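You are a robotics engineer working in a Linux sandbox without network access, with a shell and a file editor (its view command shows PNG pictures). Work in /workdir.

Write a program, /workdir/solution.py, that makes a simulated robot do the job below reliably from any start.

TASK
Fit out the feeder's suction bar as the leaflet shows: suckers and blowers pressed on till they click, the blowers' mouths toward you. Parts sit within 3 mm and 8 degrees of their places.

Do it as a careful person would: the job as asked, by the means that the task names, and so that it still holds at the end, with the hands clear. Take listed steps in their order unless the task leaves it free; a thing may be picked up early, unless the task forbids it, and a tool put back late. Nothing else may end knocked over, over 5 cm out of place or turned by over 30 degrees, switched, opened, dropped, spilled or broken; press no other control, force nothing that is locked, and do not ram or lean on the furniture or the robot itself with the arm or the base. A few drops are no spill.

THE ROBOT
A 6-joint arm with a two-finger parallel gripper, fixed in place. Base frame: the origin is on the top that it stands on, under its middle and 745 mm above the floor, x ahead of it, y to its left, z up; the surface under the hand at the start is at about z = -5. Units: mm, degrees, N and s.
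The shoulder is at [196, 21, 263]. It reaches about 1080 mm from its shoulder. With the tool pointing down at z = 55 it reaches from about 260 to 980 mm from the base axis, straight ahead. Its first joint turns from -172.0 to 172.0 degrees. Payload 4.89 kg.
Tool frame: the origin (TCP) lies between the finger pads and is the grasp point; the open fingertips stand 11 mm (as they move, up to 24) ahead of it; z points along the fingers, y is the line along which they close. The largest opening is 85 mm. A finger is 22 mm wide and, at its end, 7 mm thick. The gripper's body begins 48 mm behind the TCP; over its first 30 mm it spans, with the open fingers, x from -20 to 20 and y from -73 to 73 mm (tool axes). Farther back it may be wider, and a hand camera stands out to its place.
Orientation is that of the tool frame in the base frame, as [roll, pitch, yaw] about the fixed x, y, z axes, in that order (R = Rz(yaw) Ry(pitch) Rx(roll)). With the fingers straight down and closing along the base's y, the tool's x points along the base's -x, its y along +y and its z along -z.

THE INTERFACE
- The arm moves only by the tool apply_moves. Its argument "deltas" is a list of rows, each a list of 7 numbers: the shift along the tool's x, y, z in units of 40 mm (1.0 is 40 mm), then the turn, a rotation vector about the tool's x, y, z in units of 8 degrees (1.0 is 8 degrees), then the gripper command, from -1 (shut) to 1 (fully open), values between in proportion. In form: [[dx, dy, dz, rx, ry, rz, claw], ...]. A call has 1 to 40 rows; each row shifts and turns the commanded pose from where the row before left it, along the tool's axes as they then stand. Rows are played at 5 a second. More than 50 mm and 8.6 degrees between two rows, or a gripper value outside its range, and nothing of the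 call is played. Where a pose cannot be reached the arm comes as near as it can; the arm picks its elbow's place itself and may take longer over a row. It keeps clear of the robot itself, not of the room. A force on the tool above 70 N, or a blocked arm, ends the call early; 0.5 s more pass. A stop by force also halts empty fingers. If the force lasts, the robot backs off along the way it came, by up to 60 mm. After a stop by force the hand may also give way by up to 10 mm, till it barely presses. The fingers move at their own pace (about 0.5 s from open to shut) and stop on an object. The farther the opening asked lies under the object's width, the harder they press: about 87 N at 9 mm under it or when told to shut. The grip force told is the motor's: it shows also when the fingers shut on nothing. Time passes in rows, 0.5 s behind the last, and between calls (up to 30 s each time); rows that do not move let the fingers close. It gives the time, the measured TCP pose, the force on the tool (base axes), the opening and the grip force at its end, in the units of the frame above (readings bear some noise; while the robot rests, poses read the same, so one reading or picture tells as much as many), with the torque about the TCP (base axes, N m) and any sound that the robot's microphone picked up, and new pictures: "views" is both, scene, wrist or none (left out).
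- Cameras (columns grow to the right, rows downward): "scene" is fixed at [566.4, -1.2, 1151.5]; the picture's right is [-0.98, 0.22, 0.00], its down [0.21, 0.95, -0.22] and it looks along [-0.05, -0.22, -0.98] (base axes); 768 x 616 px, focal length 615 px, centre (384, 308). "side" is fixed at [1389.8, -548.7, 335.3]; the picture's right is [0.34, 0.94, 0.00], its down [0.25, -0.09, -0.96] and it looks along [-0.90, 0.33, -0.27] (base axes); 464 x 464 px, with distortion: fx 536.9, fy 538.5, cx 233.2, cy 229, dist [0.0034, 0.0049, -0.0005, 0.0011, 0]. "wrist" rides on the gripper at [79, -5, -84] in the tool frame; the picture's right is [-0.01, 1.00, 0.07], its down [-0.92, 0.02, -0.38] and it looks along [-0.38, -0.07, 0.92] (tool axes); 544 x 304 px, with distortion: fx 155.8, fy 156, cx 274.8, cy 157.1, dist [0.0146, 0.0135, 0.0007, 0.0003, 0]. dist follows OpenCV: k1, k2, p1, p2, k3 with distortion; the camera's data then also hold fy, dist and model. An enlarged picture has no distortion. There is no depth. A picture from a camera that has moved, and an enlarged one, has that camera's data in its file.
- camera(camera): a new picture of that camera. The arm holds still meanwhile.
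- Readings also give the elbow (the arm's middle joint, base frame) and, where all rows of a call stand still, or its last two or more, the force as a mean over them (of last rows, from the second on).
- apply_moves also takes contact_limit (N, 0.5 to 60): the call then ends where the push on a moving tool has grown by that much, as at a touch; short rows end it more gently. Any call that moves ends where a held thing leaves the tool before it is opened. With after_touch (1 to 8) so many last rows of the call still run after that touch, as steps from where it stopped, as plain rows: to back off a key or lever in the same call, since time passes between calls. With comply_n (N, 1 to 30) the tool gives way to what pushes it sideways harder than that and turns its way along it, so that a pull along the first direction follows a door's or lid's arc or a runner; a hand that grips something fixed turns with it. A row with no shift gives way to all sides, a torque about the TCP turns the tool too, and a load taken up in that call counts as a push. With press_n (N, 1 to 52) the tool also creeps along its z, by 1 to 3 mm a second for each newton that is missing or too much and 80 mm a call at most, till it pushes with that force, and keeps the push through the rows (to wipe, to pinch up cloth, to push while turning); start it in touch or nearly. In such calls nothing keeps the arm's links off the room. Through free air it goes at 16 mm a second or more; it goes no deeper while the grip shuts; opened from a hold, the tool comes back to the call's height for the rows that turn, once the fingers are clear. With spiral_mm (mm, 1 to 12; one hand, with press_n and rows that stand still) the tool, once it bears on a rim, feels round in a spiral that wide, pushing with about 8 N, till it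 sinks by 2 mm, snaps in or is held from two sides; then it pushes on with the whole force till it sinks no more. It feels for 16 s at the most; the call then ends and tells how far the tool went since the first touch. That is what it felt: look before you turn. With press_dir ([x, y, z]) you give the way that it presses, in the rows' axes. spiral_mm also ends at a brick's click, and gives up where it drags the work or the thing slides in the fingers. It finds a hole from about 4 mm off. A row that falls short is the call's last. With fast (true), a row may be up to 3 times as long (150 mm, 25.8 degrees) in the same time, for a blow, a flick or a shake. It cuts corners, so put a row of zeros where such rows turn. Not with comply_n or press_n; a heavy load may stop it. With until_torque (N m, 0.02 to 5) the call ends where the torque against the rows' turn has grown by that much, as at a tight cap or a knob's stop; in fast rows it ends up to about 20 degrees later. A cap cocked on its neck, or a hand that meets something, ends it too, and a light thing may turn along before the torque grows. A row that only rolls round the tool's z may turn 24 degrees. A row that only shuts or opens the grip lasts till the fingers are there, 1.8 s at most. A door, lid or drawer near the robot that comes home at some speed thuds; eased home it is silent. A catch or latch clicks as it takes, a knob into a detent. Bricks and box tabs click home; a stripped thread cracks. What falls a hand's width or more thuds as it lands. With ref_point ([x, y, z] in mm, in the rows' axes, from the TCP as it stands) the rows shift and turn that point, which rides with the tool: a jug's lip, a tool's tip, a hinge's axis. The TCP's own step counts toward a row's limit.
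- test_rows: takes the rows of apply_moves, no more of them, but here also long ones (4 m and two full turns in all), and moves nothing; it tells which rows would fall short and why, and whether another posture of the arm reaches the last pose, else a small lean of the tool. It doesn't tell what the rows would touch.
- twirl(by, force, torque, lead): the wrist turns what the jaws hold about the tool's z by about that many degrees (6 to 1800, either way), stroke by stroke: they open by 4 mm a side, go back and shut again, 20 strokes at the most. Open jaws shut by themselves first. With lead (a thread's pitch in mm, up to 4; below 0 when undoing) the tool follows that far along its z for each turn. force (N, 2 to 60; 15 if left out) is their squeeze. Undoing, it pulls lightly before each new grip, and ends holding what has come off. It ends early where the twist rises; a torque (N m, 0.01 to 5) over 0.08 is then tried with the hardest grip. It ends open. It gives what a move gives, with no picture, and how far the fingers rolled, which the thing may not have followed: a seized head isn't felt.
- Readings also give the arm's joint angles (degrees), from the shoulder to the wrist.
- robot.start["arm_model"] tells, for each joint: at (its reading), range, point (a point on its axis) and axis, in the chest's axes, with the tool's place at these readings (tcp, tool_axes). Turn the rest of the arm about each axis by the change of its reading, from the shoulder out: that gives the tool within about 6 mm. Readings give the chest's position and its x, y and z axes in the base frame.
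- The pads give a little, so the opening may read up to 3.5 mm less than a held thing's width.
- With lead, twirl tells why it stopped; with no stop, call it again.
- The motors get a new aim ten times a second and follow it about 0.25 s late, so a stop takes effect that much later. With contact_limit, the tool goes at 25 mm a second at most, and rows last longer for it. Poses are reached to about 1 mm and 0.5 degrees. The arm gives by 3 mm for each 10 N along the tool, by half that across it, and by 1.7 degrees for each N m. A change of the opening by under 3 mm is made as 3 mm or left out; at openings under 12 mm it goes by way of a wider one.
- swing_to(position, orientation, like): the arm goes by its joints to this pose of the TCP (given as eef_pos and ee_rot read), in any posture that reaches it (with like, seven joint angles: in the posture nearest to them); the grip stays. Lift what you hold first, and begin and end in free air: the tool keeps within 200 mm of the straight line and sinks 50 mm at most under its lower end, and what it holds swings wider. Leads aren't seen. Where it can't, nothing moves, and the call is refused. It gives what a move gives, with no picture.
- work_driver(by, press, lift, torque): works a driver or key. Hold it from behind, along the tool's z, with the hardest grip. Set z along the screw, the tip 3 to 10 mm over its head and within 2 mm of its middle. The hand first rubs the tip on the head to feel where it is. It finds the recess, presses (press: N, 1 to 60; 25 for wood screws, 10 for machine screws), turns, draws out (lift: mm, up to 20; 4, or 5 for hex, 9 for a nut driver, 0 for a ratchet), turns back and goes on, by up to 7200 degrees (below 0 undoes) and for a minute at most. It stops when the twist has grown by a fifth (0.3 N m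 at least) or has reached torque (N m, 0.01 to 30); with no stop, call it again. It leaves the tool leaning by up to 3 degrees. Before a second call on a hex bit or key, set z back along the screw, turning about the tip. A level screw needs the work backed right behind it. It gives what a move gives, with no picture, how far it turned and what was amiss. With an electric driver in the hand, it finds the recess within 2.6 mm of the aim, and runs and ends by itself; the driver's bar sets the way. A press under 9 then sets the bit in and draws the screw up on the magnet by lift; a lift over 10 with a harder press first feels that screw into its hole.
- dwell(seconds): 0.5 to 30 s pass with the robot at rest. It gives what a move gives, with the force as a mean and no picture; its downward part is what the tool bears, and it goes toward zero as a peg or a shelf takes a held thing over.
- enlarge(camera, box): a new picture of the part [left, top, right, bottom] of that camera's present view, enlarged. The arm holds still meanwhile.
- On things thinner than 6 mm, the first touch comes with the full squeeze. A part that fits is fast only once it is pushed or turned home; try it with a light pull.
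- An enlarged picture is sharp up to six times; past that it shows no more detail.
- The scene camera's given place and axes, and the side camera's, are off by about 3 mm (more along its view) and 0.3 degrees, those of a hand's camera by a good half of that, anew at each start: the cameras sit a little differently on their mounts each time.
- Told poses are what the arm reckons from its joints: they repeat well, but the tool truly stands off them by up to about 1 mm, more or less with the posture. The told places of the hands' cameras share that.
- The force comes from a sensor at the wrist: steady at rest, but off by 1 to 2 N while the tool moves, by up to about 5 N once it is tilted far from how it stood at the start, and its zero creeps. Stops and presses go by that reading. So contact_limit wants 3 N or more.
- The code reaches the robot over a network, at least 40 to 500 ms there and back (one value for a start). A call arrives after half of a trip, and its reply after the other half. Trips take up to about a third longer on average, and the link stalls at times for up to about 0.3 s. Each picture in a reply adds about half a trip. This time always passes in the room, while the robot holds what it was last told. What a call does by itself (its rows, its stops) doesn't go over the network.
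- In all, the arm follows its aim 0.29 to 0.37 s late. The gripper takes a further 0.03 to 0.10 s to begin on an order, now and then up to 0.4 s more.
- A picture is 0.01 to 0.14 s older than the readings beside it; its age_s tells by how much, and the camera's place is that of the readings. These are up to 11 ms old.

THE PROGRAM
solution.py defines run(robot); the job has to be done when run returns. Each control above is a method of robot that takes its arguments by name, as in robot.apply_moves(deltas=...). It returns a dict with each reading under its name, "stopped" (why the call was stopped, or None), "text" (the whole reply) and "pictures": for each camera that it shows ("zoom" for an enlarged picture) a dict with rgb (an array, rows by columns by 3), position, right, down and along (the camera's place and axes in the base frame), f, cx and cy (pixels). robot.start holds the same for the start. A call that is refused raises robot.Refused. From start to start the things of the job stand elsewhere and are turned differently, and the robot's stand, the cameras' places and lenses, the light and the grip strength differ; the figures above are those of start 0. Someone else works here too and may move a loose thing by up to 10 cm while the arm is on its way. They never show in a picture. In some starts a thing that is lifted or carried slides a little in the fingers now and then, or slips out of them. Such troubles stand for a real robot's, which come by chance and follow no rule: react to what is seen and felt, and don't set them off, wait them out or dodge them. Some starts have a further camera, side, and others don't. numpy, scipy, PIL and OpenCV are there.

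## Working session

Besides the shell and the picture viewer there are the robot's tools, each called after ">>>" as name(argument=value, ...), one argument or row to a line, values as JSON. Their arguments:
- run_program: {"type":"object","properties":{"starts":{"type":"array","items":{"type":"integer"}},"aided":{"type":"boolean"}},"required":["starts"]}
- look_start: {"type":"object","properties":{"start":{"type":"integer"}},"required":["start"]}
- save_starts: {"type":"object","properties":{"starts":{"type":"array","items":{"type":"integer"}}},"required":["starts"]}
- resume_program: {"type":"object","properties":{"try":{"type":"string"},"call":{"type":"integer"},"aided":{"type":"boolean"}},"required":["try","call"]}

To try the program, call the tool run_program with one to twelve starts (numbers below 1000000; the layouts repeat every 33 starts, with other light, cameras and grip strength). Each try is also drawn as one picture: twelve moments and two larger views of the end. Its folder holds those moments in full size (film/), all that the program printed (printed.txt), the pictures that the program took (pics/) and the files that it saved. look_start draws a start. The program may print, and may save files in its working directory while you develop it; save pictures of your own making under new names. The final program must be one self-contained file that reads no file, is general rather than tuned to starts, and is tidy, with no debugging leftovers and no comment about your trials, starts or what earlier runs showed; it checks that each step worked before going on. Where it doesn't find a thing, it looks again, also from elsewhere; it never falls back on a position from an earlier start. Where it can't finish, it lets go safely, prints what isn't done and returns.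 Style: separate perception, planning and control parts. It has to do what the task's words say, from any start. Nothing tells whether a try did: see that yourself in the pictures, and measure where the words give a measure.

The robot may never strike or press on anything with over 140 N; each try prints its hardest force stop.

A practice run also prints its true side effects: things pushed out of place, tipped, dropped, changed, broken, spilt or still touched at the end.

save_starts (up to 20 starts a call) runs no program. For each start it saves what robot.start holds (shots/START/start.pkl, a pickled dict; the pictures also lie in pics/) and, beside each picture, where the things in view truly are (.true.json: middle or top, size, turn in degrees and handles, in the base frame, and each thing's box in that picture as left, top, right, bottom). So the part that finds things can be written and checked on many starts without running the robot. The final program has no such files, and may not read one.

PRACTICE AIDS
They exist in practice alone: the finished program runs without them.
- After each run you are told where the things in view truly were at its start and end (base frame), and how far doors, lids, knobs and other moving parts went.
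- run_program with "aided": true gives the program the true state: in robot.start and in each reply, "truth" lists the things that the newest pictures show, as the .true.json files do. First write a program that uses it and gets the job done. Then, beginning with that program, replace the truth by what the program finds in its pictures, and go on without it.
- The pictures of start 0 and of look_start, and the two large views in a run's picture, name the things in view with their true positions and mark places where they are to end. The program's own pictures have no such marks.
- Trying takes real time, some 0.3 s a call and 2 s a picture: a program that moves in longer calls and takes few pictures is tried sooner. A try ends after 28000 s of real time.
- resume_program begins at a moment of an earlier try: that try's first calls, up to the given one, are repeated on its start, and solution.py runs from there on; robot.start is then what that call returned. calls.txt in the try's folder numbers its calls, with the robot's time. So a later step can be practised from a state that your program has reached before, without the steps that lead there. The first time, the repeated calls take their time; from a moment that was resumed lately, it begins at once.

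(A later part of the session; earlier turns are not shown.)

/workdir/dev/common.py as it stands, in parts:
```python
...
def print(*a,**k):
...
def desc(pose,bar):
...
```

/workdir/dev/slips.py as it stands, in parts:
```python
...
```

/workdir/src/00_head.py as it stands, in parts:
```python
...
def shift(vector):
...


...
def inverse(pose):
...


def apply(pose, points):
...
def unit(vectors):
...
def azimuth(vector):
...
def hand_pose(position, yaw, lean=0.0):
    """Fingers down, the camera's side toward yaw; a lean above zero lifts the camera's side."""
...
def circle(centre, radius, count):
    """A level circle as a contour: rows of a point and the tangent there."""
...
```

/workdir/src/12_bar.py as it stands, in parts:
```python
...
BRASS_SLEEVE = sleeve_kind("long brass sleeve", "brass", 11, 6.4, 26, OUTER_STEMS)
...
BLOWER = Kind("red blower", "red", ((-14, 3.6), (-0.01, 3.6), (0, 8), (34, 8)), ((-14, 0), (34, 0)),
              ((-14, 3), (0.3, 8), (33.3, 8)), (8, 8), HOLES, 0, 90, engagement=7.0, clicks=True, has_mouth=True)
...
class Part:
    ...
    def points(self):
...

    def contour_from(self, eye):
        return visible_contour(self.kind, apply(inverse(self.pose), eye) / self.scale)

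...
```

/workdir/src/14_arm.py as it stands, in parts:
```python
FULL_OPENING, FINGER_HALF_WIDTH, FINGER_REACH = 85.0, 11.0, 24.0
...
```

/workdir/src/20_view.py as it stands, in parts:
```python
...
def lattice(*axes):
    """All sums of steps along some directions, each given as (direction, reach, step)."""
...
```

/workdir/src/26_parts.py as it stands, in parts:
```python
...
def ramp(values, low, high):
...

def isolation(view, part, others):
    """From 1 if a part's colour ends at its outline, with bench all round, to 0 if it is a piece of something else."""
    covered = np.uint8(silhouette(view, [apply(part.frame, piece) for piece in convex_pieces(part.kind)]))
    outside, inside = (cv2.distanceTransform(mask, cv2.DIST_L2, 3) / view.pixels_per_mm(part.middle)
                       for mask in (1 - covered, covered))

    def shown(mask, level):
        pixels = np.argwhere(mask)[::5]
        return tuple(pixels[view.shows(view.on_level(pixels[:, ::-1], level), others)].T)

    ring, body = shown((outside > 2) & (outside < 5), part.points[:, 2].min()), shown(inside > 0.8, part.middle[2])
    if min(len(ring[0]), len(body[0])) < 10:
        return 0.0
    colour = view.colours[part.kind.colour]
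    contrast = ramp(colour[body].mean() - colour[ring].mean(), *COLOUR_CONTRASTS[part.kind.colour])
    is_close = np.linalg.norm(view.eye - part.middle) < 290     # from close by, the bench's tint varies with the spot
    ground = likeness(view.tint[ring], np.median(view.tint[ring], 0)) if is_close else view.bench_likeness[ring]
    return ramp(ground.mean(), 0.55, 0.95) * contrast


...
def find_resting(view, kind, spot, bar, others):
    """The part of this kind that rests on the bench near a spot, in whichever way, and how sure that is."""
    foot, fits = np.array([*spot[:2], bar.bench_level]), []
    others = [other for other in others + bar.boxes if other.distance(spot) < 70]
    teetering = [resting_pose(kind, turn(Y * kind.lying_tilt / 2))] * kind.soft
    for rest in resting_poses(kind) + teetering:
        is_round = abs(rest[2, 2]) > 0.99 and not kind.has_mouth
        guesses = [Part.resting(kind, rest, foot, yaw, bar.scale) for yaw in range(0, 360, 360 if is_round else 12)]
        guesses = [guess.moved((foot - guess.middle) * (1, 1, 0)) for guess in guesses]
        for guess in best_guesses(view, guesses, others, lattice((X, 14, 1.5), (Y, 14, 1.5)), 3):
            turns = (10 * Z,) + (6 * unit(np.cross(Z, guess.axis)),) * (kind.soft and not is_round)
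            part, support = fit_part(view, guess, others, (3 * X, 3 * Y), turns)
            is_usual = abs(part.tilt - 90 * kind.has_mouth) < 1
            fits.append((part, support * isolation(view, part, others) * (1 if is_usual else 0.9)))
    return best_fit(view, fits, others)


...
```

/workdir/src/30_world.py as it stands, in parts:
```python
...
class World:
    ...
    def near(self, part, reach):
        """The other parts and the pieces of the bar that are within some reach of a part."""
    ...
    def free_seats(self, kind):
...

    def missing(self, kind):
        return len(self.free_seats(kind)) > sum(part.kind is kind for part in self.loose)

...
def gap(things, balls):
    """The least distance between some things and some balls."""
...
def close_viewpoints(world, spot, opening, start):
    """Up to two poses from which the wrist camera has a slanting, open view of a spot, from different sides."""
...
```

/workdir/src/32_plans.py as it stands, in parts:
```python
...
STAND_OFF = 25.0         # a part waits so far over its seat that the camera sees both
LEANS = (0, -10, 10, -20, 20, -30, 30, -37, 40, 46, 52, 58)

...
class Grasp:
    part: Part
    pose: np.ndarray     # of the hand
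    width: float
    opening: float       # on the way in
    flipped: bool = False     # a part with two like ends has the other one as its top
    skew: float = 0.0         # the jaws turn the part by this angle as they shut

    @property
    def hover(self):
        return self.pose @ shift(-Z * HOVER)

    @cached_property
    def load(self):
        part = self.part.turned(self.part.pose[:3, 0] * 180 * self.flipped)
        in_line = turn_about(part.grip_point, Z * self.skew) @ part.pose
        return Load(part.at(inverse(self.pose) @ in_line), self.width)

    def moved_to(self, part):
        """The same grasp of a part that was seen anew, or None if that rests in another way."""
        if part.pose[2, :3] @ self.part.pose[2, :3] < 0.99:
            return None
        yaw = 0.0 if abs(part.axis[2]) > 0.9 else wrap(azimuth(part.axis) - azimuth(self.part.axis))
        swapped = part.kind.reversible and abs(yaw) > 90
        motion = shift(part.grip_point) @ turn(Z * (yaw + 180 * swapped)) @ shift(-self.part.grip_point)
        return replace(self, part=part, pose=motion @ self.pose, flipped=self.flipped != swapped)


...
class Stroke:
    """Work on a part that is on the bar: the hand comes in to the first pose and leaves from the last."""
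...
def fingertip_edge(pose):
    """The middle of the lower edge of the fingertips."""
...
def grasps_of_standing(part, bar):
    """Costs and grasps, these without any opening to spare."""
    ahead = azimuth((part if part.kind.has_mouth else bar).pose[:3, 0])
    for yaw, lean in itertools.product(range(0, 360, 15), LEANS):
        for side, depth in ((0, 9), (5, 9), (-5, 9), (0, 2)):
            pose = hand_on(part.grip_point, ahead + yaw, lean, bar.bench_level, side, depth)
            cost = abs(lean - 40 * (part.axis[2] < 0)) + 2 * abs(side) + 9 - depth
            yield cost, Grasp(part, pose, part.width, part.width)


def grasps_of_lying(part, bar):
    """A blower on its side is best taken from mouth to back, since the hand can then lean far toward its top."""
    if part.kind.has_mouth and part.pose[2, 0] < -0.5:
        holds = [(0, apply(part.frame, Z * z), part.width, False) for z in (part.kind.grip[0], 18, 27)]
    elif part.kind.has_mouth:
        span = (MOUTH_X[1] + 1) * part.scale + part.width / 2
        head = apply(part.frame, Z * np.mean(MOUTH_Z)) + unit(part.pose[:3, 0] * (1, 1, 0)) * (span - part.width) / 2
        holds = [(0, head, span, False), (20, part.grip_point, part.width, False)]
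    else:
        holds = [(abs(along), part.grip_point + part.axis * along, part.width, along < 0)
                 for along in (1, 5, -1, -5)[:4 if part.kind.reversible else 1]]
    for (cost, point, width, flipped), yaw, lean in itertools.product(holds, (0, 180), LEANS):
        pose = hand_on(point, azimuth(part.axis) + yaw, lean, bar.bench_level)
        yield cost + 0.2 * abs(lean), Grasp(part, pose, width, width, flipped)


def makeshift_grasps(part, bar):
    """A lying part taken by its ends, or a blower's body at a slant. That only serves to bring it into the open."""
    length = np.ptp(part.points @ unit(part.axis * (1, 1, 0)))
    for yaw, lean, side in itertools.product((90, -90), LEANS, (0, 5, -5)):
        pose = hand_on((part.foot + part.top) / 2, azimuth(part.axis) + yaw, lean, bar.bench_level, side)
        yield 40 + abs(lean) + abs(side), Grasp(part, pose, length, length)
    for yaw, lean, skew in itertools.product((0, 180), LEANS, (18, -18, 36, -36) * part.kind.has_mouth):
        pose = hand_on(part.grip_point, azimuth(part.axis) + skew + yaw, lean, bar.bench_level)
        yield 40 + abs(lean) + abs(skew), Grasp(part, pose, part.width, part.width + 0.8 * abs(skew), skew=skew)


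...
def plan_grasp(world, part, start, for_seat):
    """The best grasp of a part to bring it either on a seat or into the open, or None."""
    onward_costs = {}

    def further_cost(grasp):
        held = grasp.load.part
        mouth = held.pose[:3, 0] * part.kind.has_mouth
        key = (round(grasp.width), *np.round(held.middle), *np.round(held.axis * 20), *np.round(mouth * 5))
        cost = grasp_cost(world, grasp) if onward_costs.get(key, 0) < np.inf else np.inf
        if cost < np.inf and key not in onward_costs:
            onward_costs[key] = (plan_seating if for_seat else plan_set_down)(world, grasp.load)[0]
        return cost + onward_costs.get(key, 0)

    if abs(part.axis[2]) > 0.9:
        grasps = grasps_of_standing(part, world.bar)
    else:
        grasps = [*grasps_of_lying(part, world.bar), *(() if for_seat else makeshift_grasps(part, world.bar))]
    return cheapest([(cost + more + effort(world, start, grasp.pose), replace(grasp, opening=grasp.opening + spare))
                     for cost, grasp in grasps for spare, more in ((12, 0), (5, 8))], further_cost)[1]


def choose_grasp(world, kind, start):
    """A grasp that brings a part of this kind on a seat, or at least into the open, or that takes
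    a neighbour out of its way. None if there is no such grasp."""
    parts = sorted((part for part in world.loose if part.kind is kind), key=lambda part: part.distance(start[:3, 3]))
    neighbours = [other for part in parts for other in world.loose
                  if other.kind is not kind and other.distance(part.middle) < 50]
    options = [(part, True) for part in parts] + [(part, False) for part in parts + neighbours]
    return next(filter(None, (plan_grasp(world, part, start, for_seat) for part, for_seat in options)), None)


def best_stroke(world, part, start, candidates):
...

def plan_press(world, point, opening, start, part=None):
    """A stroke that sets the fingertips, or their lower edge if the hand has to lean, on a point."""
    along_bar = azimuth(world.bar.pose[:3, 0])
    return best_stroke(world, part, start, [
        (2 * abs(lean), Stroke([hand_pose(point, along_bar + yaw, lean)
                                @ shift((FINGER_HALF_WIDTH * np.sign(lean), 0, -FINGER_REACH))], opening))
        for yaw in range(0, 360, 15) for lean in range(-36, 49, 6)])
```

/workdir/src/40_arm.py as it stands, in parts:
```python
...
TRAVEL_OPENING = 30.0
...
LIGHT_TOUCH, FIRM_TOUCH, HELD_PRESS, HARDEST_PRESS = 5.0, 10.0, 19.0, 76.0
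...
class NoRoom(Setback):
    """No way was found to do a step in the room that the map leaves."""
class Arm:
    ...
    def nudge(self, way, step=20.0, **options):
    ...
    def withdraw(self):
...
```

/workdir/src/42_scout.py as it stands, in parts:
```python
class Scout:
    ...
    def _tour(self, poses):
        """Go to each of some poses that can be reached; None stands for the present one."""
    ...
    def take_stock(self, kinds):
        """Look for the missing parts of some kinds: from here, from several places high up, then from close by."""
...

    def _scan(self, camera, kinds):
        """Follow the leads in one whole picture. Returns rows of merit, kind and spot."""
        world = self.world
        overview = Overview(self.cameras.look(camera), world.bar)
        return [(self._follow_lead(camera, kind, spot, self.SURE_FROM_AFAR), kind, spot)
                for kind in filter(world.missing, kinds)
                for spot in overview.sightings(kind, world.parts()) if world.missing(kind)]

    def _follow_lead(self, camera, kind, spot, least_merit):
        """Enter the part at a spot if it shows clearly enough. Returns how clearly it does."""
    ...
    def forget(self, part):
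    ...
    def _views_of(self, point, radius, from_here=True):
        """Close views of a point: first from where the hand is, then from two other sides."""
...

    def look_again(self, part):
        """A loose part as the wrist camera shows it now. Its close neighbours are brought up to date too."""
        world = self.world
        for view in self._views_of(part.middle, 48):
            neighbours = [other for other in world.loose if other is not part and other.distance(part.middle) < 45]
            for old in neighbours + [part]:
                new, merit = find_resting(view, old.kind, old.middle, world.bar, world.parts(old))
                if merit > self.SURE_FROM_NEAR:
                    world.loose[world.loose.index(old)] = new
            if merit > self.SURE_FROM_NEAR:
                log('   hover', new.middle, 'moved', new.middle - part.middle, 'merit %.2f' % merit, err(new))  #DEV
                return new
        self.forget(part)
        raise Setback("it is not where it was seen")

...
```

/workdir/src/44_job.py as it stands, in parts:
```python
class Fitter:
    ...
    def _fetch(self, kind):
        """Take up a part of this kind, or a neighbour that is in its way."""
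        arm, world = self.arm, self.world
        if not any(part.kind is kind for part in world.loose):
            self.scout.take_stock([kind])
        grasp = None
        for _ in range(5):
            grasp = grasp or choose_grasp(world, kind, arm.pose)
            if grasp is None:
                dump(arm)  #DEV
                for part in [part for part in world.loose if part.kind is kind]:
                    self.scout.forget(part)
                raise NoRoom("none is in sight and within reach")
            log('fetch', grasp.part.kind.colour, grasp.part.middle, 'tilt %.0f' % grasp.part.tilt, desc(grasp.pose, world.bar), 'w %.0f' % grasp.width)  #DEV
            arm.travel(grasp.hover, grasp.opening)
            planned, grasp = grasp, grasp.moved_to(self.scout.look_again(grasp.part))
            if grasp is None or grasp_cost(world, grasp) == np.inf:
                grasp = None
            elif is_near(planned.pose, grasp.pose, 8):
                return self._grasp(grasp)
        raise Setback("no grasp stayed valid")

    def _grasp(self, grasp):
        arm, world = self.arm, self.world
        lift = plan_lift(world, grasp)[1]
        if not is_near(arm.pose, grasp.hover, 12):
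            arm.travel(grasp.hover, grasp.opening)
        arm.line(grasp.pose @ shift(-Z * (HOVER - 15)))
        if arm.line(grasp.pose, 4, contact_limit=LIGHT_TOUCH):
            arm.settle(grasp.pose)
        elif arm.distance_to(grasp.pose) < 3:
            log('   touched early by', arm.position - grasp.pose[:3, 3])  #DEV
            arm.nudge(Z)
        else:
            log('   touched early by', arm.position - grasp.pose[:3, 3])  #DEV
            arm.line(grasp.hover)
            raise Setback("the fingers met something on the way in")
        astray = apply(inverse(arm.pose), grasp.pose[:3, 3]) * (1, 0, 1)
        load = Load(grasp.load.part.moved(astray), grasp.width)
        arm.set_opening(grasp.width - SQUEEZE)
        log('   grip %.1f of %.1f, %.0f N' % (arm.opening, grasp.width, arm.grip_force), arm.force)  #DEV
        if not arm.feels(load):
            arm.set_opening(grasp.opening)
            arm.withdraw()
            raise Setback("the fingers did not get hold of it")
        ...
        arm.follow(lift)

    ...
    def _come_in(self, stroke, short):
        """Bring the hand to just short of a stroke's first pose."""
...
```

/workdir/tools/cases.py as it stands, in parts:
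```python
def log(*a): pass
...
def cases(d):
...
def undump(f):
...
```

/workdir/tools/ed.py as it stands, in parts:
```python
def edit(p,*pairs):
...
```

```bash
cd /workdir; rm -rf /tmp/src_bak4; cp -r src /tmp/src_bak4; cat tools/ed.py; cat > /tmp/e.py <<'EOF'
exec(open('/workdir/tools/ed.py').read())
edit('12_bar.py',
("""    def contour_from(self, eye):
        return visible""","""    @property
    def floor(self):
        return self.points[:, 2].min()

    def contour_from(self, eye):
        return visible"""))
edit('32_plans.py',
("ahead + yaw, lean, bar.bench_level, side, depth)\n            cost = abs(lean - 40 * (part.axis[2] < 0))","ahead + yaw, lean, part.floor, side, depth)\n            cost = abs(lean - LEANS[-1] * (part.axis[2] < 0))"),
("def grasps_of_lying(part, bar):","def grasps_of_lying(part):"),
("azimuth(part.axis) + yaw, lean, bar.bench_level)","azimuth(part.axis) + yaw, lean, part.floor)"),
("def makeshift_grasps(part, bar):","def makeshift_grasps(part):"),
("azimuth(part.axis) + yaw, lean, bar.bench_level, side)","azimuth(part.axis) + yaw, lean, part.floor, side)"),
("skew + yaw, lean, bar.bench_level)","skew + yaw, lean, part.floor)"),
("[*grasps_of_lying(part, world.bar), *(() if for_seat else makeshift_grasps(part, world.bar))]","[*grasps_of_lying(part), *(() if for_seat else makeshift_grasps(part))]"),
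("def plan_press(world, point",None,'''def fingertips_on(world, point, yaw_step):
    """Costs and poses that set the fingertips, or their lower edge if the hand leans, on a point."""
    for yaw, lean in itertools.product(range(0, 360, yaw_step), range(-36, 49, 6)):
        pose = hand_pose(point, azimuth(world.bar.pose[:3, 0]) + yaw, lean)
        yield 2 * abs(lean), pose @ shift((FINGER_HALF_WIDTH * np.sign(lean), 0, -FINGER_REACH))


def plan_press(world, point, opening, start, part=None):
    return best_stroke(world, part, start,
                       [(cost, Stroke([pose], opening)) for cost, pose in fingertips_on(world, point, 15)])


def plan_drag(world, part, start):
    """A stroke that sets the shut fingertips on a part and draws it away from what stands next to it."""
    def room(way, things):
        return gap(things, np.c_[part.points + way, np.zeros(len(part.points))])

    things, candidates = world.near(part, 120), []
    on_axis = apply(part.frame, Z * part.kind.height * np.array([[0.5], [0.15], [0.85]]))
    for way in circle((0, 0, 0), DRAG, 16)[:, :3] @ world.bar.pose[:3, :3].T:
        if min(room(way * share, things) for share in np.linspace(0.1, 1, 8)) > min(room(0 * way, things), 0) - 1:
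            rolling = np.linalg.norm(np.cross(part.axis, unit(way)))
            cost = 25 * rolling + 2 * (DRAG - min(room(way, things + [world.height_map]), DRAG))
            for k, point in enumerate(on_axis * (1, 1, 0) + Z * part.points[:, 2].max()):
                candidates += [(cost + more + 10 * (k > 0), Stroke([pose, shift(way / 2) @ pose, shift(way) @ pose], 0))
                               for more, pose in fingertips_on(world, point, 45)]
    return best_stroke(world, part, start, candidates)


'''),
("LEANS = (0,","DRAG = 40.0              # a part is drawn so far out of a corner\nLEANS = (0,"))
edit('26_parts.py',
("part.points[:, 2].min()), shown","part.floor + 1), shown"),
("    return ramp(ground.mean(), 0.55, 0.95) * contrast","    return contrast * (ramp(ground.mean(), 0.55, 0.95) if on_bench else 1)"),
("def isolation(view, part, others):","def isolation(view, part, others, on_bench):"),
('''    """The part of this kind that rests on the bench near a spot, in whichever way, and how sure that is."""
    foot, fits = np.array([*spot[:2], bar.bench_level]), []''','''    """The part of this kind that rests on the bench or the bar near a spot, in whichever way, and how sure that is."""
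    on_bench = spot[2] < bar.centre[2]
    foot, fits = np.array([*spot[:2], bar.bench_level if on_bench else bar.centre[2]]), []'''),
("isolation(view, part, others) *","isolation(view, part, others, on_bench) *"))
edit('42_scout.py',
('''    def _scan(self''','''    def search_bar(self, kind):
        """Look along the bar's top for a part that has fallen on it."""
        world, bar = self.world, self.world.bar
        for middle in apply(bar.frame, lattice((X, 100, 100)) + Z * 10):
            poses = close_viewpoints(world, middle, TRAVEL_OPENING, self.arm.pose)
            for _ in self._tour(pose for pose in poses if world.missing(kind)):
                for spot in middle + lattice((bar.frame[:3, 0], 40, 20)):
                    if world.missing(kind):
                        self._follow_lead("wrist", kind, spot, self.SURE_FROM_AFAR)

    def _scan(self'''),
("def look_again(self, part):","def look_again(self, part, from_here=True):"),
("self._views_of(part.middle, 48):","self._views_of(part.middle, 48, from_here):"))
edit('44_job.py',
('''        if not any(part.kind is kind for part in world.loose):
            self.scout.take_stock([kind])
''','''        if not world.stock(kind):
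            self.scout.take_stock([kind])
        if not world.stock(kind):
            self.scout.search_bar(kind)
'''),
('''                for part in [part for part in world.loose if part.kind is kind]:
                    self.scout.forget(part)
                raise NoRoom("none is in sight and within reach")
''','''                return self._drag_out(kind)
'''),
('''    def _grasp(self, grasp):''','''    def _drag_out(self, kind):
        """Draw a part that leaves no room for the fingers into the open, with their tips on top of it."""
        arm, world = self.arm, self.world
        for part in world.stock(kind)[:1]:
            part = self.scout.look_again(part, from_here=False)
            stroke = plan_drag(world, part, arm.pose)
            if stroke is None:
                self.scout.forget(part)
                continue
            log('drag', part.middle, 'by', (stroke.poses[-1] - stroke.poses[0])[:3, 3], desc(stroke.poses[0], world.bar))  #DEV
            self._come_in(stroke, 5)
            if not arm.nudge(Z * -15, 1.5, contact_limit=LIGHT_TOUCH):
                log('   touch', arm.position - stroke.poses[0][:3, 3], arm.force)  #DEV
                arm.nudge((stroke.poses[-1] - stroke.poses[0])[:3, 3], 3, contact_limit=FIRM_TOUCH)
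                log('   dragged', arm.position - stroke.poses[0][:3, 3], arm.force)  #DEV
            arm.nudge(Z * 8)
            arm.withdraw()
            return world.loose.remove(part)
        raise NoRoom("none is in sight and within reach")

    def _grasp(self, grasp):'''))
edit('30_world.py',
('''    def missing(self, kind):
        return len(self.free_seats(kind)) > sum(part.kind is kind for part in self.loose)''','''    def stock(self, kind):
        return [part for part in self.loose if part.kind is kind]

    def missing(self, kind):
        return len(self.free_seats(kind)) > len(self.stock(kind))'''))
edit('32_plans.py',
("sorted((part for part in world.loose if part.kind is kind), key","sorted(world.stock(kind), key"))
EOF
python3 /tmp/e.py; cat > /tmp/t.py <<'EOF'
exec(open('/workdir/tools/ld.py').read()); exec(open('/workdir/tools/cases.py').read())
import time
for f,k in (('runs/037_start43/dump2.pkl',BRASS_SLEEVE),('runs/037_start48/dump2.pkl',BLOWER),('runs/037_start43/dump3.pkl',BRASS_SLEEVE),('runs/037_start48/dump3.pkl',BLOWER)):
    w,D=undump(f)
    for p in w.stock(k):
        t=time.time(); s=plan_drag(w,p,D['pose']); B=inverse(w.bar.pose)
        print(f,apply(B,p.middle),p.axis@w.bar.pose[:3,:3],s and (apply(B,fingertip_edge(s.poses[0])),apply(B,fingertip_edge(s.poses[-1])),s.poses[0][2,0]),time.time()-t)
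EOF
export OMP_NUM_THREADS=1; python3 /tmp/t.py
```

```text
def edit(p,*pairs):
    p='/workdir/src/'+p if '/' not in p else p
    s=open(p).read()
    for pr in pairs:
        if len(pr)==2:
            assert s.count(pr[0])==1,(p,pr[0],s.count(pr[0])); s=s.replace(*pr)
        else:
            i=s.index(pr[0]); j=s.index(pr[1],i+1) if pr[1] else len(s); s=s[:i]+pr[2]+s[j:]
    open(p,'w').write(s)
runs/037_start43/dump2.pkl [128.02  33.56 -34.56] [ 0.28 -0.96  0.  ] (array([128.02,  22.56, -23.7 ]), array([143.32,  59.52, -23.7 ]), np.float64(0.0)) 0.31100964546203613
runs/037_start48/dump2.pkl [ 59.77  46.35 -35.15] [-1.    0.07  0.  ] (array([ 59.77,  35.35, -22.35]), array([ 22.82,  50.66, -22.35]), np.float64(0.0)) 0.698495626449585
runs/037_start43/dump3.pkl [128.63  32.75 -34.56] [ 0.27 -0.96  0.  ] (array([128.63,  21.75, -23.7 ]), array([143.94,  58.71, -23.7 ]), np.float64(0.0)) 0.3263685703277588
runs/037_start48/dump3.pkl [ 59.85  46.34 -35.15] [-1.    0.07  0.  ] (array([ 59.85,  35.34, -22.35]), array([ 22.89,  50.65, -22.35]), np.float64(0.0)) 0.7020847797393799
```

```bash
cd /workdir; tools/build.sh dev/slips.py; python3 -m pyflakes solution.py 2>/dev/null | head; cat tools/build.sh
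```

```text
2428 solution.py
#!/bin/bash
cd /workdir
if [ "$1" = final ]; then cat src/*.py | grep -v '#DEV' > solution.py; else cat src/*.py dev/common.py "$@" > solution.py; fi
python3 -m py_compile solution.py && wc -l solution.py
```

>>> run_program(
  starts=[43,44,47,48],
  aided=true,
)

```text
start 43: the program ran to its end; ended at 1440 s after 956 calls; force stops 7, the hardest at 87 N; side effects: none; picture: runs/038_start43/film.png
truly, at the start (base frame, mm): long brass sleeve middle [254.0, -468.0, 4.0], turned 58.0 degrees; short steel sleeve middle [315.0, -744.0, -1.0], turned 6.0 degrees; long brass sleeve middle [515.0, -571.0, 4.0], turned 143.0 degrees; short steel sleeve middle [134.0, -232.0, -1.0], turned 85.0 degrees; big black sucker middle [369.0, -140.0, 2.0], turned 58.0 degrees; small blue sucker middle [260.0, -217.0, 2.0], turned 95.0 degrees; red blower middle [424.0, -723.0, 0.0], turned -119.0 degrees; big black sucker middle [188.0, -323.0, 2.0], turned -116.0 degrees; small blue sucker middle [457.0, -618.0, 2.0], turned 28.0 degrees; red blower middle [491.0, -481.0, 0.0], turned -84.0 degrees
truly, at the end (base frame, mm): 
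long brass sleeve: dropped for a test 4
a long brass sleeve slipped out of the fingers
small blue sucker: dropped for a test 3
a small blue sucker slipped out of the fingers
red blower: dropped for a test 2
a red blower slipped out of the fingers
red blower: it is not yet fully pressed home
red blower: it is not yet fully pressed home
red blower: it is not yet fully pressed home
red blower: it is not yet fully pressed home
red blower: it is not yet fully pressed home
red blower: it is not yet fully pressed home
red blower: it is not yet fully pressed home
stopping: gave up on the red blowers
not done: a red blower is not pressed home

start 44: the program ran to its end; ended at 895 s after 513 calls; force stops 0; side effects: none; picture: runs/038_start44/film.png
truly, at the start (base frame, mm): long brass sleeve middle [822.0, -91.0, 12.0], turned 67.0 degrees; short steel sleeve middle [370.0, -147.0, 7.0], turned 38.0 degrees; long brass sleeve middle [722.0, -124.0, 12.0], turned 86.0 degrees; short steel sleeve middle [389.0, -286.0, 7.0], turned 41.0 degrees; big black sucker middle [740.0, -242.0, 10.0], turned -173.0 degrees; small blue sucker middle [469.0, -221.0, 10.0], turned -82.0 degrees; red blower middle [545.0, -204.0, 8.0], turned -151.0 degrees; big black sucker middle [559.0, -310.0, 10.0], turned -122.0 degrees; small blue sucker middle [363.0, -243.0, 10.0], turned -69.0 degrees; red blower middle [500.0, -130.0, 8.0], turned 106.0 degrees; leaflet middle [634.0, -461.0, 133.0], turned -171.0 degrees
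truly, at the end (base frame, mm): long brass sleeve middle [407.0, -175.0, 57.0], turned 22.0 degrees; short steel sleeve middle [505.0, -169.0, 52.0], turned 54.0 degrees; long brass sleeve middle [653.0, -160.0, 57.0], turned 86.0 degrees; short steel sleeve middle [554.0, -166.0, 52.0], turned 55.0 degrees; big black sucker middle [407.0, -175.0, 81.0], turned 170.0 degrees; small blue sucker middle [505.0, -169.0, 71.0], turned -70.0 degrees; red blower middle [603.0, -155.0, 54.0], turned -179.0 degrees; big black sucker middle [652.0, -160.0, 81.0], turned -102.0 degrees; small blue sucker middle [554.0, -166.0, 71.0], turned -4.0 degrees; red blower middle [456.0, -164.0, 54.0], turned -177.0 degrees; drilled block middle [256.0, -291.0, 8.0], turned 1.0 degrees; leaflet middle [634.0, -461.0, 133.0], turned -171.0 degrees
small blue sucker: dropped for a test 4
a small blue sucker slipped out of the fingers
the suction bar is fitted out

start 47: the program ran to its end; ended at 1006 s after 611 calls; force stops 0; side effects: none; picture: runs/038_start47/film.png
truly, at the start (base frame, mm): long brass sleeve middle [492.0, -7.0, 7.0], turned -79.0 degrees; short steel sleeve middle [374.0, 183.0, 2.0], turned 48.0 degrees; long brass sleeve middle [458.0, 287.0, 7.0], turned 83.0 degrees; short steel sleeve middle [552.0, 65.0, 2.0], turned 14.0 degrees; big black sucker middle [348.0, 271.0, 5.0], turned 125.0 degrees; small blue sucker middle [257.0, 207.0, 5.0], turned 69.0 degrees; red blower middle [468.0, 209.0, 3.0], turned -93.0 degrees; big black sucker middle [686.0, 150.0, 5.0], turned -10.0 degrees; small blue sucker middle [621.0, 92.0, 5.0], turned 95.0 degrees; red blower middle [772.0, 394.0, 3.0], turned -166.0 degrees
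truly, at the end (base frame, mm): 
long brass sleeve: dropped for a test 4
a long brass sleeve slipped out of the fingers
long brass sleeve: dropped for a test 3
a long brass sleeve slipped out of the fingers
big black sucker: dropped for a test 2
a big black sucker slipped out of the fingers
big black sucker: dropped for a test 1
a big black sucker slipped out of the fingers
stopping: gave up on the big black suckers
not done: a big black sucker is not put on; a small blue sucker is not put on; a small blue sucker is not put on; a red blower is not put on; a red blower is not put on

start 48: the program ran to its end; ended at 1753 s after 1086 calls; force stops 0; side effects: none; picture: runs/038_start48/film.png
truly, at the start (base frame, mm): long brass sleeve middle [609.0, -73.0, 7.0], turned -15.0 degrees; short steel sleeve middle [671.0, -413.0, 3.0], turned 6.0 degrees; long brass sleeve middle [474.0, -293.0, 7.0], turned -31.0 degrees; short steel sleeve middle [316.0, 46.0, 3.0], turned -93.0 degrees; big black sucker middle [748.0, -307.0, 6.0], turned 142.0 degrees; small blue sucker middle [634.0, -279.0, 6.0], turned -128.0 degrees; red blower middle [387.0, 30.0, 4.0], turned 135.0 degrees; big black sucker middle [592.0, -321.0, 6.0], turned 158.0 degrees; small blue sucker middle [948.0, -38.0, 6.0], turned -79.0 degrees; red blower middle [730.0, -155.0, 4.0], turned -61.0 degrees; leaflet middle [697.0, 81.0, 118.0], turned -42.0 degrees; drilled block middle [884.0, -214.0, 4.0], turned 17.0 degrees
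truly, at the end (base frame, mm): long brass sleeve middle [473.0, -83.0, 50.0], turned -30.0 degrees; short steel sleeve middle [588.0, -160.0, 45.0], turned 20.0 degrees; long brass sleeve middle [664.0, -213.0, 50.0], turned -16.0 degrees; short steel sleeve middle [549.0, -135.0, 45.0], turned -109.0 degrees; big black sucker middle [473.0, -83.0, 73.0], turned 139.0 degrees; small blue sucker middle [549.0, -135.0, 63.0], turned -79.0 degrees; red blower middle [622.0, -194.0, 48.0], turned -33.0 degrees; big black sucker middle [664.0, -213.0, 73.0], turned 173.0 degrees; small blue sucker middle [588.0, -161.0, 63.0], turned -154.0 degrees; red blower middle [999.0, -28.0, 4.0], turned -158.0 degrees; drilled block middle [884.0, -214.0, 4.0], turned 17.0 degrees; leaflet middle [697.0, 81.0, 118.0], turned -42.0 degrees; feeder spares pack middle [1100.0, -147.0, 23.0], turned -20.0 degrees
a big black sucker slipped out of the fingers
a small blue sucker slipped out of the fingers
red blower: dropped for a test 4
a red blower slipped out of the fingers
red blower: dropped for a test 3
a red blower slipped out of the fingers
red blower: dropped for a test 2
a red blower slipped out of the fingers
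red blower: dropped for a test 1
a red blower slipped out of the fingers
stopping: gave up on the red blowers
not done: a red blower is not put on
```

```bash
cd /workdir; grep -v "  fit[0-9]" runs/038_start43/log.txt | grep -A14 "drag " | cut -c1-190 | head -30; echo ......; grep -v "  fit[0-9]" runs/038_start43/log.txt | awk '/DROP red/{f=1} f' | cut -c1-190 | head -80
```

```text
......
  630 DROP red [  18.4 -124.4  115. ]
  631    !! ['heard: thud'] 
  633 PRINT red blower: dropped for a test 2
  633 PRINT a red blower slipped out of the fingers
  633    lead scene red [ 269. -557.] merit 0.72 
  633 fetch red [ 266.2 -562.6   -1.9] tilt 90 yaw -102 lean 0 w 33
  646    hover [ 266.8 -562.6   -1.9] moved [0.7 0.  0. ] merit 0.71 
  658    grip 31.9 of 32.6, 34 N [-0.6 -0.  -0.1]
  660 deliver BENCH yaw -162 lean 0 descent 45.0
  669    hover [ 159.6 -420.3   -1.9] moved [ 0.3 -0.1 -0.4] merit 0.65 
  669 fetch red [ 159.6 -420.3   -1.9] tilt 90 yaw -163 lean 58 w 33
  676    hover [ 159.1 -419.9   -1.9] moved [-0.5  0.4  0. ] merit 0.76 
  687    grip 32.5 of 32.6, 35 N [-2.1 -2.3  1.3]
  688 deliver 75 yaw -165 lean -32 descent 38.8
  695       held kept [ 0.1 -0.2  0.1] ang 0.0 sup 0.65 squash 1.00
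  695       held slid [ 0.1 -0.2  0.1] ang 0.8 sup 0.68 squash 1.00
  695    load 
  695    aim: bar [ 0.  -0.3  0. ] hand [-0.1  0.2 -0.1] [ 0. -0.  0.]
  714    pushed 13, -0.9 over floor
  720    dab [0. 0. 0.] touch 3.1 now 7.8 side [-0.1  0.2]
  720       held kept [0.1 0.  0.1] ang 0.0 sup 0.32 squash 1.00
  720       held slid [0.2 0.  0.2] ang 0.9 sup 0.30 squash 1.00
  720    load 
  720    depth 7.7 side [-0.2  0.5] F [ 2.3 -1.4  1. ] grip 32.5 68
  723    seated: height 5.7 angle 157.3 
  723 twist 157 yaw 113 lean 0
  743    twisted, grip 15.7 [-0.3  3.8  0.3] None
  746    seated: height 4.8 angle 0.2 
  746 press yaw -90 lean 0
  821    !! [] stopped in row 3: the force on the tool passed its limit at 75 N (the readings are from af
  821    jab 70
  821    pressed: borne True felt height 4.1 side [ 0.1 -1.1]
  824    seated: height 3.7 angle 0.2 
  824 PRINT red blower: it is not yet fully pressed home
  824 press yaw -90 lean 0
  897    !! [] stopped in row 3: the force on the tool passed its limit at 73 N (the readings are from af
  897    jab 70
  897    pressed: borne True felt height 3.1 side [ 0.6 -0.8]
  900    seated: height 2.8 angle 0.3 
  900 PRINT red blower: it is not yet fully pressed home
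  900 press yaw -90 lean 0
  973    !! [] stopped in row 3: the force on the tool passed its limit at 74 N (the readings are from af
  973    jab 70
  973    pressed: borne True felt height 2.1 side [ 0.2 -0.4]
  976    seated: height 1.4 angle 0.4 
  976 PRINT red blower: it is not yet fully pressed home
  976 press yaw -90 lean 0
 1044    !! ['heard: snap'] 
 1044    jab 67
 1044    pressed: borne False felt height 1.4 side [0. 0.]
 1047    seated: height 1.0 angle 0.5 
 1047 fetch red [ 424.8 -734.1   -1.9] tilt 90 yaw -132 lean 0 w 33
 1060    hover [ 425.7 -733.2   -1.9] moved [0.9 0.9 0. ] merit 0.74 
 1072    grip 31.9 of 32.6, 34 N [-0.4  0.2  1.4]
 1074 deliver BENCH yaw -162 lean 0 descent 45.0
 1085    hover [ 159.3 -420.6   -1.9] moved [ 0.3 -0.2 -0.6] merit 0.73 
 1085 fetch red [ 159.3 -420.6   -1.9] tilt 90 yaw -162 lean 58 w 33
 1091    hover [ 159.  -419.9   -1.9] moved [-0.2  0.6  0. ] merit 0.77 
 1103    grip 32.5 of 32.6, 35 N [-1.5 -2.5  1.3]
 1104 deliver -75 yaw -15 lean -32 descent 38.8
 1111       held kept [0.  0.2 0. ] ang 0.0 sup 0.70 squash 1.00
 1111       held slid [-0.1  0.2 -0.1] ang 0.3 sup 0.71 squash 1.00
 1111    load 
 1111    aim: bar [0.3 0.2 0. ] hand [ 0.1 -0.5 -0.1] [-0.5 -0.  -0.9]
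 1129    pushed 13, -0.8 over floor
 1134    dab [0. 0. 0.] touch 3.4 now 7.8 side [0.1 0.1]
 1134       held kept [ 0.1 -0.5  0. ] ang 0.0 sup 0.50 squash 1.00
 1134       held slid [ 0.1 -0.5  0.1] ang 0.8 sup 0.53 squash 1.00
 1134    load 
 1134    depth 7.8 side [-0.1  0.1] F [-1.3 -1.5  0.8] grip 31.9 68
 1138    seated: height 6.4 angle 7.0 
 1138 twist 7 yaw -97 lean 0
 1153    twisted, grip 15.7 [-3.6 -1.5 -0.2] None
 1156    seated: height 5.9 angle 0.5 
 1156 press yaw -90 lean 0
 1225    !! [] stopped in row 3: the force on the tool passed its limit at 78 N (the readings are from af
 1225    jab 67
 1225    pressed: borne True felt height 4.2 side [ 0.9 -0.5]
 1228    seated: height 3.8 angle 0.8 
 1228 PRINT red blower: it is not yet fully pressed home
```

```bash
cd /workdir; grep -v "  fit[0-9]" runs/038_start47/log.txt | awk '/test 1/{f=1} f' | cut -c1-170 | head -30; echo; grep -v "  fit[0-9]" runs/038_start48/log.txt | awk '/test 1/{f=1} f' | cut -c1-170 | head -50
```

```text
  456 PRINT big black sucker: dropped for a test 1
  456 PRINT a big black sucker slipped out of the fingers
  456    lead scene black [387. 209.] merit 0.74 ERR [-2.1 -0.9 -0.2] tilt 180/180
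  456 fetch black [382.9 204.1   4.8] tilt 180 yaw 30 lean 30 w 36
  462    hover [384.4 204.1   4.8] moved [ 1.5 -0.   0. ] merit 0.77 ERR [-0.6 -0.9 -0.2] tilt 180/180
  473    grip 28.5 of 35.7, 6 N [-1.1  0.9  2.4]
  474 deliver BENCH yaw 46 lean 30 descent 45.0
  484    hover [467.1 336.3   4.8] moved [-0.3 -0.7 -1.2] merit 0.80 ERR [ 0.1 -0.7 -0.2] tilt 180/180
  484 fetch black [467.1 336.3   4.8] tilt 180 yaw 45 lean 30 w 36
  488    hover [467.  336.7   4.8] moved [-0.1  0.3  0. ] merit 0.82 ERR [-0.  -0.3 -0.2] tilt 180/180
  502    grip 30.8 of 35.7, 3 N [-0.8  1.4  1. ]
  503 deliver BENCH yaw 46 lean 30 descent 45.0
  511    hover [467.3 336.1   4.8] moved [ 0.2 -0.6 -0.3] merit 0.80 
  511 fetch black [467.3 336.1   4.8] tilt 180 yaw 45 lean 30 w 36
  515    hover [467.3 336.1   4.8] moved [-0.1  0.   0. ] merit 0.80 
  529    grip 30.4 of 35.7, 3 N [-0.8  1.4  2. ]
  530 deliver BENCH yaw 46 lean 30 descent 45.0
  538    hover [468.1 336.5   4.8] moved [ 0.2  0.  -0.4] merit 0.79 
  538 fetch black [468.1 336.5   4.8] tilt 180 yaw 45 lean 30 w 36
  542    hover [467.9 336.4   4.8] moved [-0.2 -0.1  0. ] merit 0.80 
  554    grip 29.3 of 35.7, 5 N [-1.4  0.8  2.7]
  555 deliver BENCH yaw 46 lean 30 descent 45.0
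  563    hover [468.1 336.4   4.8] moved [ 0.4  0.1 -0.2] merit 0.80 ERR [ 0.1 -0.6 -0.2] tilt 180/180
  563 fetch black [468.1 336.4   4.8] tilt 180 yaw 45 lean 30 w 36
  567    hover [468.2 336.4   4.8] moved [ 0.1 -0.   0. ] merit 0.78 ERR [ 0.2 -0.6 -0.2] tilt 180/180
  574    grip 30.4 of 35.7, 4 N [-0.3  1.8  1.9]
  576 deliver BENCH yaw 46 lean 30 descent 45.0
  584    hover [467.7 336.7   4.8] moved [ 0.1 -0.4 -0.3] merit 0.82 
  584 fetch black [467.7 336.7   4.8] tilt 180 yaw 45 lean 30 w 36
  588    hover [467.7 336.5   4.8] moved [ 0.  -0.2  0. ] merit 0.84 

  600 PRINT red blower: dropped for a test 1
  600 PRINT a red blower slipped out of the fingers
  600    lead scene red [1019.  -28.] merit 0.74 ERR [-1.6  1.9 -0.3] tilt 90/90 yaw -158/-159.0
  600 fetch red [374.8  31.2   2.8] tilt 90 yaw -101 lean 10 w 31
  610    hover [377.3  30.6   2.8] moved [ 2.5 -0.6  0. ] merit 0.70 ERR [ 0.1 -0.1 -0.3] tilt 90/90 yaw -45/135.0
  622    grip 30.1 of 30.5, 19 N [0.3 0.3 0.3]
  623 deliver BENCH yaw 34 lean 10 descent 45.0
  638    hover [ 412.7 -253.2    2.8] moved [ 0.   0.2 -0.2] merit 0.61 ERR [ 0.2  0.1 -0.3] tilt 90/90 yaw 90/-90.0
  638 fetch red [ 412.7 -253.2    2.8] tilt 90 yaw -146 lean 58 w 31
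  650    hover [ 412.3 -252.8    2.8] moved [-0.4  0.5  0. ] merit 0.73 ERR [-0.3  0.6 -0.3] tilt 90/90 yaw 90/-90.0
  662    grip 30.4 of 30.5, 19 N [ 0.5  2.2 -0.6]
  664 deliver 75 yaw -165 lean -32 descent 37.9
  670       held kept [-0.1  0.2 -0. ] ang 0.0 sup 0.64 squash 1.00
  670       held slid [-0.   0.2 -0.1] ang 0.7 sup 0.59 squash 1.00
  670    load ERR [-0.3  0.6 -0.4] tilt 0/1 yaw 79/168.0
  670    aim: bar [-0.  0.  0.] hand [-0.1  0.2  0.1] [ 0.7 -0.   1.1]
  684    pushed 11, -0.2 over floor
  689    dab [0. 0. 0.] touch 4.2 now 7.1 side [ 0.  -0.3]
  689       held kept [-0.1 -0.1 -0.1] ang 0.0 sup 0.25 squash 1.00
  689       held slid [ 0.1 -0.2  0.2] ang 3.1 sup 0.32 squash 1.00
  689    load ERR [-0.2 -0.2  0.2] tilt 0/1 yaw 78/166.0
  689    depth 7.1 side [-0.  -0.4] F [-0.2 -1.1  3.3] grip 30.1 25
  692    seated: height 6.1 angle 161.0 ERR [0.1 0.2 0.3] tilt 1/1 yaw 75/166.0
  692 twist 161 yaw 109 lean 0
  713    twisted, grip 14.8 [-2.8  1.9  0.7] None
  716    seated: height 5.5 angle -1.6 ERR [ 0.3 -0.2 -0.1] tilt 2/1 yaw -123/-32.0
  716 press yaw -90 lean 0
  755    !! ['heard: snap'] 
  755    jab 34
  755    pressed: borne False felt height 2.4 side [-0.2  0.4]
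  758    seated: height -0.3 angle -1.7 ERR [ 0.9  0.4 -1. ] tilt 2/2 yaw -123/-33.0
  761    hover [1025.2  -27.5    2.8] moved [ 1.6 -2.1  0. ] merit 0.50 ERR [ 0.  -0.1 -0.3] tilt 90/90 yaw -159/-159.0
  761 drag [1025.2  -27.5    2.8] by [-39.3  -7.5   0. ] yaw -90 lean -24
  777    touch [ 0.1  0.6 -5.4] [0.1 0.4 1.4]
  781    dragged [-38.9  -6.3  -5.9] [-0.2 -0.1  0.3]
  788    lead scene red [1017.  -28.] merit 0.76 ERR [-1.8  1.9 -0.3] tilt 90/90 yaw -159/-160.0
  794    hover [1025.   -27.6    2.8] moved [ 1.6 -2.2  0. ] merit 0.49 ERR [-0.2 -0.2 -0.3] tilt 90/90 yaw -159/-160.0
  794 drag [1025.   -27.6    2.8] by [-39.3  -7.5   0. ] yaw -90 lean -24
  811    touch [ 0.1  0.5 -5.6] [-0.1  0.   0.9]
  814    dragged [-38.6  -7.2  -5.8] [0.4 0.4 0. ]
  821    lead scene red [1017.  -28.] merit 0.73 ERR [-1.4  2.5 -0.3] tilt 90/90 yaw -158/-159.0
  826    hover [1023.4  -28.1    2.8] moved [ 1.6 -2.3  0. ] merit 0.48 ERR [ 0.2  0.3 -0.3] tilt 90/90 yaw -159/-159.0
  826 drag [1023.4  -28.1    2.8] by [-39.3  -7.5   0. ] yaw -90 lean -24
  843    touch [ 0.4  0.6 -5.4] [ 0.3 -0.1  1.5]
  846    dragged [-38.3  -6.7  -5.4] [0.4 0.3 0.1]
  853    lead scene red [1017.  -28.] merit 0.73 ERR [-1.6  2.4 -0.3] tilt 90/90 yaw -159/-159.0
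  858    hover [1023.3  -28.1    2.8] moved [ 1.7 -2.2  0. ] merit 0.49 ERR [ 0.1  0.3 -0.3] tilt 90/90 yaw -159/-159.0
  858 drag [1023.3  -28.1    2.8] by [-39.3  -7.5   0. ] yaw -90 lean -24
  874    touch [ 0.5  0.3 -5.7] [ 0.4 -0.2  1.6]
  878    dragged [-39.2  -7.6  -5.5] [ 0.5  0.3 -0.2]
```

```bash
cd /workdir; grep -v "  fit[0-9]" runs/038_start43/log.txt | tail -42 | cut -c1-190; grep -h "jab" runs/038_start43/log.txt | tr '\n' ' '; echo; for d in runs/03[3-8]*; do echo -n "$d: "; grep -h "jab\|stopped in row 3: the force" $d/log.txt | sed 's/.*jab //; s/.*limit at \([0-9]*\).*/!\1/' | tr '\n' ' '; echo; done
```

```text
 1104 deliver -75 yaw -15 lean -32 descent 38.8
 1111       held kept [0.  0.2 0. ] ang 0.0 sup 0.70 squash 1.00
 1111       held slid [-0.1  0.2 -0.1] ang 0.3 sup 0.71 squash 1.00
 1111    load 
 1111    aim: bar [0.3 0.2 0. ] hand [ 0.1 -0.5 -0.1] [-0.5 -0.  -0.9]
 1129    pushed 13, -0.8 over floor
 1134    dab [0. 0. 0.] touch 3.4 now 7.8 side [0.1 0.1]
 1134       held kept [ 0.1 -0.5  0. ] ang 0.0 sup 0.50 squash 1.00
 1134       held slid [ 0.1 -0.5  0.1] ang 0.8 sup 0.53 squash 1.00
 1134    load 
 1134    depth 7.8 side [-0.1  0.1] F [-1.3 -1.5  0.8] grip 31.9 68
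 1138    seated: height 6.4 angle 7.0 
 1138 twist 7 yaw -97 lean 0
 1153    twisted, grip 15.7 [-3.6 -1.5 -0.2] None
 1156    seated: height 5.9 angle 0.5 
 1156 press yaw -90 lean 0
 1225    !! [] stopped in row 3: the force on the tool passed its limit at 78 N (the readings are from af
 1225    jab 67
 1225    pressed: borne True felt height 4.2 side [ 0.9 -0.5]
 1228    seated: height 3.8 angle 0.8 
 1228 PRINT red blower: it is not yet fully pressed home
 1228 press yaw -90 lean 0
 1297    !! [] stopped in row 3: the force on the tool passed its limit at 73 N (the readings are from af
 1297    jab 67
 1297    pressed: borne True felt height 4.0 side [ 0.7 -1.5]
 1300    seated: height 3.4 angle 1.1 
 1300 PRINT red blower: it is not yet fully pressed home
 1300 press yaw -90 lean 0
 1360    !! [] stopped in row 3: the force on the tool passed its limit at 76 N (the readings are from af
 1360    jab 61
 1360    pressed: borne True felt height 4.0 side [ 0.5 -1.3]
 1363    seated: height 3.6 angle 1.0 
 1363 PRINT red blower: it is not yet fully pressed home
 1363 press yaw -90 lean 0
 1435    !! [] stopped in row 3: the force on the tool passed its limit at 87 N (the readings are from af
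 1435    jab 70
 1435    pressed: borne True felt height 3.9 side [ 0.3 -1.3]
 1438    seated: height 3.7 angle 0.7 
 1438 PRINT red blower: it is not yet fully pressed home
 1438 PRINT stopping: gave up on the red blowers
 1440 END clicks 5 rss (244, (-1, -1), (-1, -1))
 1440 PRINT not done: a red blower is not pressed home
  318    jab 19   394    jab 37   509    jab 46   559    jab 19   821    jab 70   897    jab 70   973    jab 70  1044    jab 67  1225    jab 67  1297    jab 67  1360    jab 61  1435    jab 70 
runs/033_start13: 28 22 10 13 25 19 
runs/033_start16: 43 46 49 43 19 25 
runs/033_start17: 19 22 
runs/033_start18: 25 16 22 52 !72 46 
runs/033_start19: 25 13 16 13 
runs/033_start5: 22 31 22 22 34 43 
runs/033_start7: 10 13 10 22 16 
runs/034_start16: 
runs/034_start18: 
runs/034_start19: 
runs/035_start33: 43 43 37 43 28 22 
runs/035_start34: 13 
runs/035_start35: 25 16 13 
runs/035_start36: 34 16 28 16 22 
runs/035_start37: 19 28 22 19 19 22 
runs/035_start39: 49 46 43 37 !70 40 58 
runs/035_start41: 22 28 16 16 25 43 
runs/035_start42: 55 37 43 46 28 37 
runs/035_start45: 49 43 43 49 25 22 
runs/035_start52: 16 22 34 
runs/036_start34: 
runs/036_start35: 
runs/036_start36: 
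runs/036_start39: 
runs/037_start38: 25 25 34 22 28 34 
runs/037_start40: 37 46 43 43 19 16 
runs/037_start43: 
runs/037_start44: 52 40 40 
runs/037_start47: 
runs/037_start48: 22 22 25 16 40 
runs/037_start67: 10 10 19 22 
runs/037_start68: 19 25 13 16 28 25 
runs/038_start43: 19 37 46 19 !75 70 !73 70 !74 70 67 !78 67 !73 67 !76 61 !87 70 
runs/038_start44: 49 43 37 40 19 13 
runs/038_start47: 52 
runs/038_start48: 22 22 22 16 34 
```

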